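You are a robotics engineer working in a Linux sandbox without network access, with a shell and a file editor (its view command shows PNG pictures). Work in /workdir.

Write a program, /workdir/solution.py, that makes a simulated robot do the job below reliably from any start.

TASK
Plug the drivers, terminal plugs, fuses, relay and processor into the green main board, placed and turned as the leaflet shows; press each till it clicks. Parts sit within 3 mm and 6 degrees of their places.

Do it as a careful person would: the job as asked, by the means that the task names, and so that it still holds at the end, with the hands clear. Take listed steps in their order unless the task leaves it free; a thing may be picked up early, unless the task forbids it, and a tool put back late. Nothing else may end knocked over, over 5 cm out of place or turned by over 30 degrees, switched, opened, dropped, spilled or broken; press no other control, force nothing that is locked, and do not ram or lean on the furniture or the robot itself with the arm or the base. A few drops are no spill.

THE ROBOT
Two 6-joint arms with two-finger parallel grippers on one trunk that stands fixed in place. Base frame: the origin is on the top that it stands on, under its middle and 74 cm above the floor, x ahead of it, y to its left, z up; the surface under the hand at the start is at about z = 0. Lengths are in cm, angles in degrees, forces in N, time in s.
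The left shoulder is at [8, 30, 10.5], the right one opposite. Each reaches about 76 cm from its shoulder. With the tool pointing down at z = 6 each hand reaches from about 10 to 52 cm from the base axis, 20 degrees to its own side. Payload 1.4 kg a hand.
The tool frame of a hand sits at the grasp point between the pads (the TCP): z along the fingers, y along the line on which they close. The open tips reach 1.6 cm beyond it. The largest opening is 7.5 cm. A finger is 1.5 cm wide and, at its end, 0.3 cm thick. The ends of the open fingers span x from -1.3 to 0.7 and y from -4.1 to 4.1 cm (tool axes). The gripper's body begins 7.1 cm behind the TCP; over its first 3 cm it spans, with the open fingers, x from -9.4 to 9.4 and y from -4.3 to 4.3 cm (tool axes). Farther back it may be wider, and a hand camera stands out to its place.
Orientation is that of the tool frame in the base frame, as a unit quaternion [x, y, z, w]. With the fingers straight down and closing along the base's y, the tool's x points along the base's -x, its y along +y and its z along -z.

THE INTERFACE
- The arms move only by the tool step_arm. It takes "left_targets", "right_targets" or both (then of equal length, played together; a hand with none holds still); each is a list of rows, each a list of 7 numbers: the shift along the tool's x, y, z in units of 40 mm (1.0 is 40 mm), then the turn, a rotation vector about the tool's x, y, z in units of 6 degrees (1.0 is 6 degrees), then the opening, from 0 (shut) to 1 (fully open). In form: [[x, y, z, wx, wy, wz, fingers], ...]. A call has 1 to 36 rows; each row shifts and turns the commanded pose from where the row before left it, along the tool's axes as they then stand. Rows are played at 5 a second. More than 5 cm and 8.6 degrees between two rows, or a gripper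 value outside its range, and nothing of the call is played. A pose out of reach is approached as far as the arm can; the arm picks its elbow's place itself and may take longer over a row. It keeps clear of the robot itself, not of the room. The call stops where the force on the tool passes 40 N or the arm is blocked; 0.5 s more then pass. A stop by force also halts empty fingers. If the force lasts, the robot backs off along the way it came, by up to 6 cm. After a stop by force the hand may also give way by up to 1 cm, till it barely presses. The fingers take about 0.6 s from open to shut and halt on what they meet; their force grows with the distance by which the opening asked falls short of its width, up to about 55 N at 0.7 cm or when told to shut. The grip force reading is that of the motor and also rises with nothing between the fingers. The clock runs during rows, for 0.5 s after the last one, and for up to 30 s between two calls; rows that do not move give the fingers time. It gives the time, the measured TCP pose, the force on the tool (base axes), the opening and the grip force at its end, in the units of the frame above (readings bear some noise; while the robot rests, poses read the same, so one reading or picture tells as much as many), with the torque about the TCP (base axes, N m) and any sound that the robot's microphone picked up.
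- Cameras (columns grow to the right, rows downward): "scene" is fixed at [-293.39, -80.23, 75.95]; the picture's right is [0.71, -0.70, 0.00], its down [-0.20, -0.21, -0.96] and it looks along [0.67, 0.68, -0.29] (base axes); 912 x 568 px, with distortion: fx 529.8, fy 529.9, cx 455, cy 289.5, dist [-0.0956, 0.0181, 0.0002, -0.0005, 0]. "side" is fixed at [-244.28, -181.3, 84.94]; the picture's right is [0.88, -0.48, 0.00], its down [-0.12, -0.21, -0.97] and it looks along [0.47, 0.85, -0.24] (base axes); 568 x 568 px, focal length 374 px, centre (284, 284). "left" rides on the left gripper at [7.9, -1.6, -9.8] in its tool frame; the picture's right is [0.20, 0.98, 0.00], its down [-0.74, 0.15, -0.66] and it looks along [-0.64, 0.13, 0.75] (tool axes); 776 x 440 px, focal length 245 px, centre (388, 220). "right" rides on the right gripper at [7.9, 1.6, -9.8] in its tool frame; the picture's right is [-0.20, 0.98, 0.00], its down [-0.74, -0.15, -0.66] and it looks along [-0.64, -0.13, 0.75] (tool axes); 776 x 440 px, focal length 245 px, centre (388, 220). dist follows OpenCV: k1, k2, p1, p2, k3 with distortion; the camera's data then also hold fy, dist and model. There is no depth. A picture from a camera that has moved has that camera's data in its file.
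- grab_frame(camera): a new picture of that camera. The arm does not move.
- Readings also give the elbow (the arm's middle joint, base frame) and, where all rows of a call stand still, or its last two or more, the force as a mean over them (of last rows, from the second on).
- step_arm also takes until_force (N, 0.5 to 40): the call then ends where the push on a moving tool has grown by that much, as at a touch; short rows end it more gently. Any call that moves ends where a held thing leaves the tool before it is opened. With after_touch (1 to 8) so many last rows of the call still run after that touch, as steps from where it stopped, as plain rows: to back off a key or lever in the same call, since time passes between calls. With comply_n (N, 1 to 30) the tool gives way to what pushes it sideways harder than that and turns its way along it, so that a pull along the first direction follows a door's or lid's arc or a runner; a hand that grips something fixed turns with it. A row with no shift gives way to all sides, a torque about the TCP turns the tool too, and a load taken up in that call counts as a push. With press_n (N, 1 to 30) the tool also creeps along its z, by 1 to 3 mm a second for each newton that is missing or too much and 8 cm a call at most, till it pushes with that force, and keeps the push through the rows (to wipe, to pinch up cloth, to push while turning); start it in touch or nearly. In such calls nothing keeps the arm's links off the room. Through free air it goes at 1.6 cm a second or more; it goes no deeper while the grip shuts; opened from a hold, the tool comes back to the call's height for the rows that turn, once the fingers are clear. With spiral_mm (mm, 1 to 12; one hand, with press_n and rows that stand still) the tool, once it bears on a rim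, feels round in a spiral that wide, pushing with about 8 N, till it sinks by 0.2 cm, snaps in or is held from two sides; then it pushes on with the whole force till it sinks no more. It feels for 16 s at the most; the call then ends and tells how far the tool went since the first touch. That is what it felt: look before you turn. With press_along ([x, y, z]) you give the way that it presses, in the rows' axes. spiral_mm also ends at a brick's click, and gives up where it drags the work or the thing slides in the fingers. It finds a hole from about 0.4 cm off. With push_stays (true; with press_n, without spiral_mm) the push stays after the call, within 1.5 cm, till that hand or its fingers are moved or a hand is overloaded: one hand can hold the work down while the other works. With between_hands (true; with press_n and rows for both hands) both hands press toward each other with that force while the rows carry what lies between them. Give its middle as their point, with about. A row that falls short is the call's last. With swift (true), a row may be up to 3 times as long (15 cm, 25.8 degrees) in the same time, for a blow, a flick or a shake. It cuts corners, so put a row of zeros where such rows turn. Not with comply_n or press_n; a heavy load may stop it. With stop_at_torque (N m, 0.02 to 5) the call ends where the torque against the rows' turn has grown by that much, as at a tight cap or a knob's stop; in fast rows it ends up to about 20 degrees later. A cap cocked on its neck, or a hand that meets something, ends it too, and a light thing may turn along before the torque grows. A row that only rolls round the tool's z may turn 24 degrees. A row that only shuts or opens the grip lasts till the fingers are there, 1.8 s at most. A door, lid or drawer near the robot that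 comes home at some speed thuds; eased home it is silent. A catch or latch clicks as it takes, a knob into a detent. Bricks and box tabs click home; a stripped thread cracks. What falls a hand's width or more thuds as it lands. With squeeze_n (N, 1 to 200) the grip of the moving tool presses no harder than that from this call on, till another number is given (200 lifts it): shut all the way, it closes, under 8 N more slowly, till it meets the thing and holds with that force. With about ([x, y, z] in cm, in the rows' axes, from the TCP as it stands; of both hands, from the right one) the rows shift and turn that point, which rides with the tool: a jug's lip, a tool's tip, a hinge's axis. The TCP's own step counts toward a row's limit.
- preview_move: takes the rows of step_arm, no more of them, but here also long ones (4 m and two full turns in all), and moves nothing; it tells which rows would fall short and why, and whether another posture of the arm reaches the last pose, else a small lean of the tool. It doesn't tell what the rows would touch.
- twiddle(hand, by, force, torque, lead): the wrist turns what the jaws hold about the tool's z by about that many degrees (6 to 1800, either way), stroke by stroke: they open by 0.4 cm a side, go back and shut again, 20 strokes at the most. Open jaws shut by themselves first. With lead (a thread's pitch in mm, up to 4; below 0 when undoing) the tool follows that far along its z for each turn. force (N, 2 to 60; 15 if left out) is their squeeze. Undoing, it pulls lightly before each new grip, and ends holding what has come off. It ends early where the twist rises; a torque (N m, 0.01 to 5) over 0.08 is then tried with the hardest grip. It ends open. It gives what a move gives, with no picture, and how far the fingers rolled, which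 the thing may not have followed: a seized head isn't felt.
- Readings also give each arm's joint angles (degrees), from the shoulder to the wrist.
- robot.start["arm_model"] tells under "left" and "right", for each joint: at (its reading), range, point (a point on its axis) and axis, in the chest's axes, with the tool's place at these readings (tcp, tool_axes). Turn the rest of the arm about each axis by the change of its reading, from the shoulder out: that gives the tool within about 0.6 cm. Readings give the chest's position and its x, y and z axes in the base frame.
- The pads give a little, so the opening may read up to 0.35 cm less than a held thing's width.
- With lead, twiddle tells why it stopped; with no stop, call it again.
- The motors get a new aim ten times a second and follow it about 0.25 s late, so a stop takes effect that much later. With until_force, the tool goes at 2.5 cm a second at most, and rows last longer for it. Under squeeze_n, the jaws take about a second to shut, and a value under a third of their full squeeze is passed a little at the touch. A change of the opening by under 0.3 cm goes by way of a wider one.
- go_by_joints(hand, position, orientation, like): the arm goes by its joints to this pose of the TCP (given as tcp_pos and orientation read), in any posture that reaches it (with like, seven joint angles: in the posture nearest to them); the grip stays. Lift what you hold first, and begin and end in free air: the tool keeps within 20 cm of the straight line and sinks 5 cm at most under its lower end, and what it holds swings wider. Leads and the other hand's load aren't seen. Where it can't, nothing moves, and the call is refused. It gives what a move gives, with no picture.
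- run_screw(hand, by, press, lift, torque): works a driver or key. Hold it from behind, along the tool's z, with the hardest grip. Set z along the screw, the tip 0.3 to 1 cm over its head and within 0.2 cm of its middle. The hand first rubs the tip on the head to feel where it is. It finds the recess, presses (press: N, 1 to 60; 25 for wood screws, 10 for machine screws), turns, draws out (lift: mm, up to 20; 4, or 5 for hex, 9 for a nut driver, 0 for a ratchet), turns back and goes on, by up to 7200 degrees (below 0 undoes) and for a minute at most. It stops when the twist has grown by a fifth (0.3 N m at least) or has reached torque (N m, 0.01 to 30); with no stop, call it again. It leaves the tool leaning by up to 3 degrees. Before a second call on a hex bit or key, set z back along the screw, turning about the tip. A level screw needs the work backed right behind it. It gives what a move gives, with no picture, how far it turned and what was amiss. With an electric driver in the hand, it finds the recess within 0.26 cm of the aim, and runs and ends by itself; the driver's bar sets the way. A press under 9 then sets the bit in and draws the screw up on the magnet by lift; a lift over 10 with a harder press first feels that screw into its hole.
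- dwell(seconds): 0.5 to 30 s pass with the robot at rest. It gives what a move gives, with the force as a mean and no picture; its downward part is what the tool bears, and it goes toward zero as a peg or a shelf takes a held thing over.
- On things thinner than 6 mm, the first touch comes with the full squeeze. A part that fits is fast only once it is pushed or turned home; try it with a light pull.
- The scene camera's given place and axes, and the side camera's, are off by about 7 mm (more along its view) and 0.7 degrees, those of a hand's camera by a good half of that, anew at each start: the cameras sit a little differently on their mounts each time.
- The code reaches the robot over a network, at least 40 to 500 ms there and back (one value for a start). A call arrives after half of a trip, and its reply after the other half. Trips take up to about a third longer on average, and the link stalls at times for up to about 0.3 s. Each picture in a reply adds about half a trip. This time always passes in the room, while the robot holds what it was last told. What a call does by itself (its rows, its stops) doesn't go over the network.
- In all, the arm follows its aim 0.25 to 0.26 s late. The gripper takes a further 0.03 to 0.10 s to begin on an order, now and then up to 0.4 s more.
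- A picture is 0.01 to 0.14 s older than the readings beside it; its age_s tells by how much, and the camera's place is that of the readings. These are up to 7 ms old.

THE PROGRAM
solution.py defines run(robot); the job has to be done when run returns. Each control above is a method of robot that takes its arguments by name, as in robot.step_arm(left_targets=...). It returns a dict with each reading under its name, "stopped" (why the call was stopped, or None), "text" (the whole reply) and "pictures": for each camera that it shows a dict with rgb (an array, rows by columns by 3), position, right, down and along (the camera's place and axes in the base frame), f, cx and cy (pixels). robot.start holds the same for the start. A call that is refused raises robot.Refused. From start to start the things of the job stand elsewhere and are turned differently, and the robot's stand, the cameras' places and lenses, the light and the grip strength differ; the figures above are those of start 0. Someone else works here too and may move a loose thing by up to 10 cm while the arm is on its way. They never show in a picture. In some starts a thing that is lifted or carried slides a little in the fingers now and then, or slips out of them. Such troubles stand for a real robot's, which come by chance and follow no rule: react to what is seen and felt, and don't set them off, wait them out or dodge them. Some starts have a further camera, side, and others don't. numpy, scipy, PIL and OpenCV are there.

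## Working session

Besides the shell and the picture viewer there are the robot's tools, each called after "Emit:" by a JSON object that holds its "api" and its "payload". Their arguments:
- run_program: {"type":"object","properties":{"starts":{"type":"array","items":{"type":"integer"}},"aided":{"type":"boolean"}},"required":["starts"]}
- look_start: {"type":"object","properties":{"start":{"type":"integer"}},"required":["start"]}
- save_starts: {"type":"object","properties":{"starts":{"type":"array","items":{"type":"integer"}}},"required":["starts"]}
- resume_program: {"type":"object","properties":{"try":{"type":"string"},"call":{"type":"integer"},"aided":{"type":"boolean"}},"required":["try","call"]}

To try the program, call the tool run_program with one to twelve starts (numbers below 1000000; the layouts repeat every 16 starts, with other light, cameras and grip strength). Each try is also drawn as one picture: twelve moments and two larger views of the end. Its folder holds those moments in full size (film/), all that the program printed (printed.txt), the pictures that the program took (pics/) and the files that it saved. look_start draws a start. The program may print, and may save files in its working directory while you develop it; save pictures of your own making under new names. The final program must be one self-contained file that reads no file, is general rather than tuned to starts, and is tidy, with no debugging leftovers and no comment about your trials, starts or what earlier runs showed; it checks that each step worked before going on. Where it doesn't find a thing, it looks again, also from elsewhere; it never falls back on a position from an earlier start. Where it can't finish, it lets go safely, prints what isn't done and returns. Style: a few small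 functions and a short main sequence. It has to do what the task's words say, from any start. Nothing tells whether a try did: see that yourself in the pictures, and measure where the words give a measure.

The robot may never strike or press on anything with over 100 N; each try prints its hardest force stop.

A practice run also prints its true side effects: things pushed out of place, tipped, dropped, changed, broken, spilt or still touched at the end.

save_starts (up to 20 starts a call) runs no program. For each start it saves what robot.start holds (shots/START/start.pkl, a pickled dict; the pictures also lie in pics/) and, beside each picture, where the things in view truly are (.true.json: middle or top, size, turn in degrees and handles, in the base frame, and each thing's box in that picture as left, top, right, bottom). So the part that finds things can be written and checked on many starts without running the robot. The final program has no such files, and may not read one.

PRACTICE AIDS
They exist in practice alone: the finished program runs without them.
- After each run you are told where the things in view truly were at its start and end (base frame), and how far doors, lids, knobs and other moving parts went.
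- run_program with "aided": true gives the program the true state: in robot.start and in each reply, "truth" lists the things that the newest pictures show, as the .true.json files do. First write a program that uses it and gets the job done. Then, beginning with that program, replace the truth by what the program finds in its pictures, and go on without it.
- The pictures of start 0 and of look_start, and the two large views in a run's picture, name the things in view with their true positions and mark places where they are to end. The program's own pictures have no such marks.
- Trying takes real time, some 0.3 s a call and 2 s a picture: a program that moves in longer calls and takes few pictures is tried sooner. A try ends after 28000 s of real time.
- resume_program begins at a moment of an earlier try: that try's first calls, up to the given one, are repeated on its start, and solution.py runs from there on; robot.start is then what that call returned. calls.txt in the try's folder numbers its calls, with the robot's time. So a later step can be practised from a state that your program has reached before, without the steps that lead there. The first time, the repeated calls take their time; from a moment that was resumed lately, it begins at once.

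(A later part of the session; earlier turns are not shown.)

View /workdir/pics/a.png

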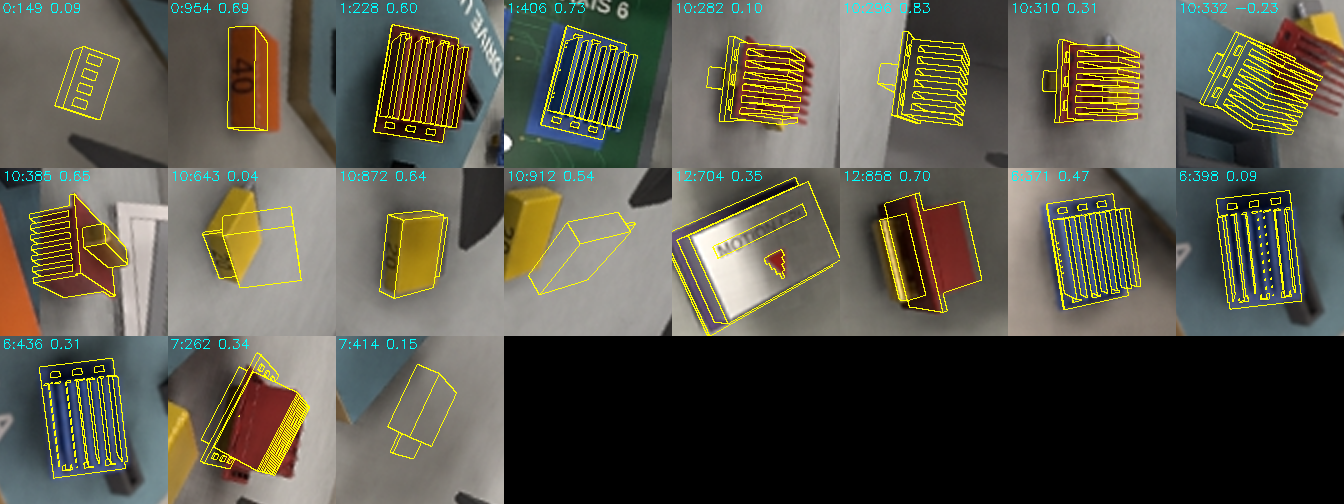

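```bash
cd /workdir && wc -l src/*.py
```

```text
   70 src/dev.py
   56 src/kin0.py
  105 src/s1_geom.py
  136 src/s2_models.py
  217 src/s3_arm.py
  357 src/s4_vision.py
  264 src/s5_plan.py
  196 src/s6_scene.py
  362 src/s7_job.py
   95 src/vis0.py
 1858 total
```

```bash
cd /workdir && cat src/s7*.py
```

```text
# ---------------------------------------------------------------- handling a part

EMPTY = .3


def grounded(part, relief):
    """The part exactly at rest on the table or a tray, if it nearly is so."""
    ups = rests(part.kind) @ part.pose[:3, :3].T
    tilt = np.degrees(np.cross(ups[ups[:, 2].argmax()], (0, 0, 1)))
    level = replace(part, pose=shift(*part.middle) @ from_vector(np.r_[0, 0, 0, tilt]) @ shift(*-part.middle) @ part.pose)
    rise = min(part.middle[2] - relief.room(part.middle[None], relief.fine)[0], 1) - level.corners[..., 2].min()
    if np.linalg.norm(tilt) < 8 and abs(rise) < .5:
        return replace(level, pose=shift(z=rise) @ level.pose)
    return replace(part, pose=shift(z=max(-part.corners[..., 2].min(), 0)) @ part.pose)


def squared(held):
    """The part turned and shifted as flat jaws do it."""
    axis = np.abs(held.pose[1, :3]).argmax()
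    tilt = np.degrees(np.arcsin(np.cross(held.pose[:3, axis] * np.sign(held.pose[1, axis]), (0, 1, 0))))
    return Thing(held.kind, shift(*held.middle * [1, 0, 1]) @ from_vector(np.r_[0, 0, 0, tilt]) @ shift(*-held.middle) @ held.pose)


def in_fingers(shot, held, slide=None):
    """How the part sits in the tool frame. One picture tells little about its pitch and its distance, so the
    pitch is kept firmly, and the distance too unless the part is taken to have slid by some length."""
    view, along_view = copy(shot), spin('y', 38) @ shift(*-held.middle)
    view.camera = along_view @ shot.arm.mount()
    centred = Thing(held.kind, shift(slide or 0) @ along_view @ squared(held).pose @ shift(z=held.size[2] / 2),
                    boxes=held.boxes - np.array([0, 0, 1, 0, 0, 1, 0]) * held.size[2] / 2)
    seen = fit([view], centred, (4, 3, 2, 1.5, 1, 1, .7, .7), stiffness=(1, 60, 80 if slide is None else 8, 1, 1, 1))
    return Thing(held.kind, inverse(along_view) @ seen.pose @ shift(z=-held.size[2] / 2), seen.share, seen.cover)


def check_hold(bench, shot):
    """Makes sure that the part is still in the fingers, and follows it if it has slid there."""
    arm, held = bench.arm, bench.arm.held
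    if arm.width() < EMPTY:
        arm.fail('the fingers hold nothing')
    seen = in_fingers(shot, held)
    moved = np.linalg.norm(np.cross(seen.middle - held.middle, arm.mount()[:3, 2]))
    log('hold', seen.middle - held.middle, 'moved', moved, 'share', seen.share, 'width', arm.width(), in_hand(bench, seen))
    if seen.share > .3 and (moved > .07 or not held.share):
        arm.held = seen
    if seen.share < .45 or moved > .2:
        slid = max((in_fingers(shot, held, slide) for slide in (-.8, -.4, 0, .4, .8)), key=merit)
        log('hold slid', slid.middle - held.middle, slid.share, slid.cover - seen.cover)
        if slid.share > max(seen.share + .1, .45) and slid.cover > seen.cover - .05:
            arm.held = slid


def lift(arm, height):
    arm.follow(raised(arm, np.tile(arm.joints(), (4, 1)), np.linspace(.25, 1, 4) * height), stride=1.5)


def hover(bench, pose, height=3.5):
    travel(bench.arm, bench.relief(), raised(bench.arm, bench.arm.posture(pose)[None], height)[0])


def lower(arm, pose, height=.3):
    arm.follow(raised(arm, np.tile(arm.posture(pose), (4, 1)), np.array([3, 2, 1, height])), stride=1.)


def last_look(bench, shot, part):
    """The part as the hand sees it from just above."""
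    seen = fit([shot.facing(part.middle)], Thing(part.kind, part.pose), (4, 3, 2, 1.5, 1, 1, .7), bench.things(part),
               stiffness=(1, 1, 30, .5, .5, .02))
    log('last look', gap(part.pose, seen.pose), describe(bench, seen))
    if seen.share < .35 * part.share or distance(seen.pose, part.pose) > 1.2:
        bench.lost_at = part.middle
        bench.arm.fail('the part is no longer where it was')
    return seen


def trays_match(bench, shot, part):
    """How well the trays, lying where they did, match the picture round a part."""
    window = shot.window(part, 130)
    usable = np.float32(crop(shot.open, window) > grow(np.uint8(render([part], shot.camera, window)[1] >= 0), 4))
    both = np.float32(np.dstack([render(bench.trays, shot.camera, window)[1] // 3 == PAINT['teal'], crop(shot.likeness('teal'), window)]))
    drawn, seen = (smooth(both, usable, 3) - smooth(both, usable, 16))[usable > 0].T
    log('trays', (drawn @ seen + 40) / (np.linalg.norm(drawn) * np.linalg.norm(seen) + 40), drawn @ drawn, seen @ seen)
    return (drawn @ seen + 40) / (np.linalg.norm(drawn) * np.linalg.norm(seen) + 40)


def prise(bench, gripped):
    """Levers a caught part out by tipping it over sideways, as far as the hand has room."""
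    arm, part = bench.arm, gripped @ bench.arm.held.pose
    hinge = shift(*part[:3, 3]) @ spin('z', heading(gripped[:3, 1]))
    tipped = hinge @ spin('y', np.arange(-70, 71, 5)) @ inverse(hinge) @ part
    tipped = shift(z=part[2, 3] - carry(tipped, corners(arm.held.boxes).reshape(-1, 3))[..., 2].min(1)) @ tipped
    poses = tipped @ inverse(arm.held.pose)
    arm.slide(poses[np.argmin(hindrance(arm, bench.relief(), shift(z=.8) @ poses, arm.width()) + 60 * np.abs(tipped[:, 2, 2]))])
    log('prised', gap(gripped, arm.tool()), arm.reply[arm.name + '_ft_force'], arm.width())


def draw_out(bench, on_tray):
    """Lifts the part just gripped. If its tray comes up with it, sets both down again and frees the part."""
    arm = bench.arm
    for first in (True, False):
        gripped = arm.tool()
        lift(arm, 5)
        shot = bench.snap()
        if not on_tray or trays_match(bench, shot, replace(arm.held, pose=arm.tool() @ arm.held.pose)) > .42:
            return check_hold(bench, shot)
        lower(arm, gripped, 0)
        if first:
            prise(bench, gripped)
    bench.loose.append(Thing(arm.held.kind, gripped @ arm.held.pose))
    let_go(arm, 2)
    raise Setback('the part is caught in its tray')


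def pick(bench, part, pose, opening):
    arm = bench.arm
    arm.opening = opening
    hover(bench, pose)
    shot = bench.snap()
    seen = last_look(bench, shot, part)
    on_tray = bench.follow_trays(shot, seen)
    pose = shift(*(seen.middle - part.middle)) @ pose
    lower(arm, pose)
    arm.settle(pose, .15)
    log('at grip', gap(pose, arm.tool()))
    if distance(pose, arm.tool()) > .7:
        arm.fail('something is in the way of the fingers')
    arm.held = squared(Thing(part.kind, inverse(arm.tool()) @ seen.pose))
    bench.loose.remove(part)
    arm.grip(0)
    draw_out(bench, on_tray and trays_match(bench, shot, seen) > .55)


def drag(bench, part, start, end):
    arm = bench.arm
    arm.opening = 0
    hover(bench, start)
    lower(arm, start, 0)
    arm.slide(end, .5)
    lift(arm, 4)
    arm.mishaps.append(start)
    part.pose, part.share = shift(*gap(start, end)[:3] / 2) @ part.pose, 0


def search(bench, kind):
    """Looks for a part that has gone astray: where it was lost, all over the table, then closely on the board."""
    if bench.lost_at is not None:
        point, bench.lost_at = np.r_[bench.lost_at[:2], 1.5], None
        bench.inspect(point, 13, 3)
    if not bench.parts(kind):
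        bench.resurvey([bench.sight_board()])
    for x in (-9, 0, 9):
        if not bench.parts(kind):
            bench.inspect(carry(bench.board.pose, [(x, 0, 2)])[0], 11)
    if not bench.parts(kind):
        raise Setback(f'no {kind} is in sight')


def plan_pick(bench, part, socket):
    outlook = bench.outlook(part, socket)
    part.pose = grounded(part, outlook.relief).pose
    return plan_grip(bench.arm, bench.relief(), part, outlook)


def close_look(bench, part):
    """The part as it shows from nearby. If someone has moved it, other things may have moved too."""
    bench.inspect(part.middle, 7)
    near = [other for other in bench.parts(part.kind) if np.linalg.norm(other.middle - part.middle) < (2.5 if part.share else 7)]
    if near:
        return min(near, key=lambda other: np.linalg.norm(other.middle - part.middle))
    if part.share:
        bench.resurvey([bench.sight_board()])
    else:
        bench.lost_at = part.middle
    raise Setback('the part is no longer where it was')


def fetch(bench, socket):
    """Takes the handiest part for a socket; else drags it to a better place, or takes away what is in the way."""
    bench.arm.opening = FULL_OPENING
    search(bench, socket[0])
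    part = close_look(bench, min(bench.parts(socket[0]), key=lambda part: plan_pick(bench, part, socket)[0]))
    _, risk, pose, opening = plan_pick(bench, part, socket)
    if risk < RISKY:
        return pick(bench, part, pose, opening)
    cost, start, end = plan_drag(bench.arm, bench.relief(part), part)
    if cost < min(risk + 20, IMPOSSIBLE):
        return drag(bench, part, start, end)
    for other in sorted(bench.loose, key=lambda other: np.linalg.norm(other.middle - part.middle)):
        _, risk, pose, opening = plan_pick(bench, other, socket)
        if risk < IMPOSSIBLE and np.linalg.norm(other.middle - part.middle) < 12:
            return pick(bench, other, pose, opening)
    bench.arm.mishaps = []
    raise Setback('the fingers cannot get at the part')


def let_go(arm, slack):
    arm.grip(arm.width() + slack)
    arm.held = None
    lift(arm, 4)


def lay_down(bench, socket):
    arm = bench.arm
    pose = plan_rest(arm, free_spots(arm, bench.relief(), bench.things()), bench.outlook(arm.held, socket))
    hover(bench, pose @ inverse(arm.held.pose))
    check_hold(bench, bench.snap())
    target = pose @ inverse(arm.held.pose)
    lower(arm, target, .5)
    arm.settle(shift(z=.05) @ target, .3)
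    bench.loose.append(Thing(arm.held.kind, pose))
    arm.regrips += 1
    let_go(arm, 2)
    log('laid', describe(bench, bench.loose[-1]))


# ---------------------------------------------------------------- plugging a part in

def best_seat(bench, socket):
    """The pose, in the board's frame, in which the held part can be plugged in; None if there is none."""
    arm, seats = bench.arm, bench.seats(socket)
    cost = seating_cost(arm, bench.relief(), seats, inverse(arm.held.pose)[None], arm.width(), .1)[:, 0]
    square = any(-.25 < width - arm.width() < .5 for width in np.ptp(arm.held.corners[[0, 2 % len(arm.held.boxes)], :, 1], axis=1))
    log('seat', cost, square, arm.posture(seats[cost.argmin()] @ inverse(arm.held.pose)).round())
    return inverse(bench.board.pose) @ seats[cost.argmin()] if square and cost.min() < 40 else None


def sight_socket(bench, place):
    """The tool's pose with the part seated, from one picture of both."""
    arm, shot = bench.arm, bench.snap()
    check_hold(bench, shot)
    part = replace(arm.held, pose=arm.tool(shot.joints) @ arm.held.pose)
    board = find_board(shot, bench.board, [part])
    if not board or distance(board.pose @ place, bench.board.pose @ place) > 1.5:
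        arm.mishaps.append(arm.tool())
        bench.sight_board()
        raise Setback('the main board has moved')
    log('sight', gap(place, inverse(board.pose) @ part.pose), board.share, describe(bench, replace(part, pose=bench.board.pose @ inverse(board.pose) @ part.pose)).split('|')[-1])
    return board.pose @ place @ inverse(arm.held.pose)


def line_up(bench, place):
    """Brings the part's tongue just over its socket; gives the tool's pose with the part seated."""
    arm, seated = bench.arm, sight_socket(bench, place)
    for _ in range(3):
        arm.settle(shift(z=TONGUE + .5) @ seated, .15)
        seated = sight_socket(bench, place)
        if distance(arm.tool(), shift(z=TONGUE + .5) @ seated) < .35:
            break
    return seated


def press(arm, seated, radius):
    """Sets the tongue on the socket, circles till it has found the mouth, and presses till the part clicks."""
    clicks, tongue = arm.clicks, (seated @ arm.held.pose)[:3, 3]
    radii = np.r_[0, 0, 0, 0, np.linspace(.25, radius, int(20 * radius)), .3, 0]
    height = np.maximum(TONGUE + .25 - .2 * np.arange(len(radii)), TONGUE - .25)
    circles = shift(*radii * spin('z', 52 * np.arange(len(radii)))[:, :2, 0].T, height)
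    with suppress(Setback):
        arm.bear(circles @ seated, tongue, np.clip(np.arange(len(radii)) - 1, 0, 2.5))
        for force in (5, 10, 15, 20):
            clicked = arm.clicks > clicks
            arm.bear(shift(z=[0, 0, -.1]) @ seated, tongue, force + np.array([-3, -1.5, 0]))
            log('press', force, arm.reply[arm.name + '_ft_force'], gap(seated, arm.tool()))
            if clicked:
                break
    arm.play([nudge(arm.aim, gap(arm.aim, arm.reading()) * share) for share in (.5, 1, 1)])
    return arm.clicks > clicks


def plug_in(bench, socket, place):
    """Presses the held part into its socket; if it will not click, lays it down to be gripped anew."""
    arm = bench.arm
    hover(bench, bench.board.pose @ place @ inverse(arm.held.pose))
    for radius in (.55, 1.1):
        if press(arm, line_up(bench, place), radius):
            bench.loose.append(Thing(socket[0], bench.seats(socket)[0]))
            let_go(arm, 1.2)
            return check_seat(bench, socket, bench.loose[-1])
        lift(arm, 2.5)
    arm.mishaps.append(arm.tool())
    check_hold(bench, bench.snap())
    return lay_down(bench, socket)


def check_seat(bench, socket, part):
    """Counts a socket as filled if pictures from above show the part in it, turned the right way."""
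    kind, x, y = socket
    bench.arm.opening, shots, votes = FULL_OPENING, [], 0
    for _ in range(3):
        shots.append(bench.look_at(around(part.middle, 2), 13, shots))
        board = find_board(shots[-1], bench.board, [part]) or bench.board
        seat = board.pose @ shift(x, y, SEAT)
        view = [shots[-1].facing(Thing(kind, seat).middle)]
        seen = fit(view, Thing(kind, seat), (1.5, 1, .7), [board], stiffness=(20, 20, 20, .1, .1, .1))
        fits = [fit(view, Thing(kind, seen.pose @ turn), [.7], [board]) for turn in likenesses(kind)]
        log('check', [(round(f.share, 2), round(f.cover, 2)) for f in fits], gap(seat, seen.pose), describe(bench, part).split('|')[-1])
        votes += np.array([merit(turned) for turned in fits])
        if seen.share > .3 and distance(seen.pose, seat) < .3 and all(votes[0] > votes[1:] + .02 * (3 - len(shots))):
            bench.loose.remove(part)
            bench.empty.remove(socket)
            bench.board.boxes = np.vstack([bench.board.boxes, part.boxes + [x, y, SEAT, x, y, SEAT, 0]])
            return
    raise Setback('the part does not sit right')


# ---------------------------------------------------------------- the job

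STEPS, PATIENCE = 24, 7000


def next_step(bench, socket):
    arm = bench.arm
    if arm.held and arm.balks:
        arm.grip(0)
    if arm.held and arm.width() < EMPTY:
        arm.held, bench.lost_at = None, arm.tool()[:3, 3]
    if not bench.white:
        bench.survey()
    elif not arm.held:
        fetch(bench, socket)
    elif arm.held.kind == socket[0] and (place := best_seat(bench, socket)) is not None:
        plug_in(bench, socket, place)
    else:
        lay_down(bench, socket)


def fill(bench, socket):
    """Works on one socket till its part is in, or too many steps have been spent on it."""
    bench.arm.mishaps, bench.arm.regrips = [], 0
    for _ in range(STEPS):
        if socket not in bench.empty or bench.arm.reply['t'] > PATIENCE:
            return
        try:
            log(checkpoint(bench), socket)
            next_step(bench, socket)
        except (Setback, bench.arm.robot.Refused) as setback:
            log('SETBACK', setback)
            bench.troubles[socket] = setback


def finish(bench):
    """Lays down what is still held, draws the hand clear and tells what is left undone."""
    arm = bench.arm
    with suppress(Setback, arm.robot.Refused):
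        if arm.held:
            lay_down(bench, bench.empty[0])
        arm.follow(raised(arm, arm.joints()[None], max(14 - arm.tool()[2, 3], 0)))
    for socket in bench.empty:
        print(f'Not done: the {socket[0]} for socket {SOCKETS.index(socket) + 1};', bench.troubles.get(socket, 'it did not go in'))
    print(f'{len(SOCKETS) - len(bench.empty)} of {len(SOCKETS)} parts are plugged in.')
    log('RESULT', verdict(bench))


def run(robot):
    idle, arm = sorted((Arm(robot, name) for name in ('left', 'right')), key=lambda arm: first_glimpse(arm)[1])
    with suppress(Setback):
        idle.follow(raised(idle, idle.joints()[None], 0, min(0, 21 - np.linalg.norm((idle.aim[:3, 3] - idle.foot)[:2]))))
    bench = Bench(arm, idle)
    for socket in 3 * SOCKETS:
        fill(bench, socket)
    finish(bench)
```

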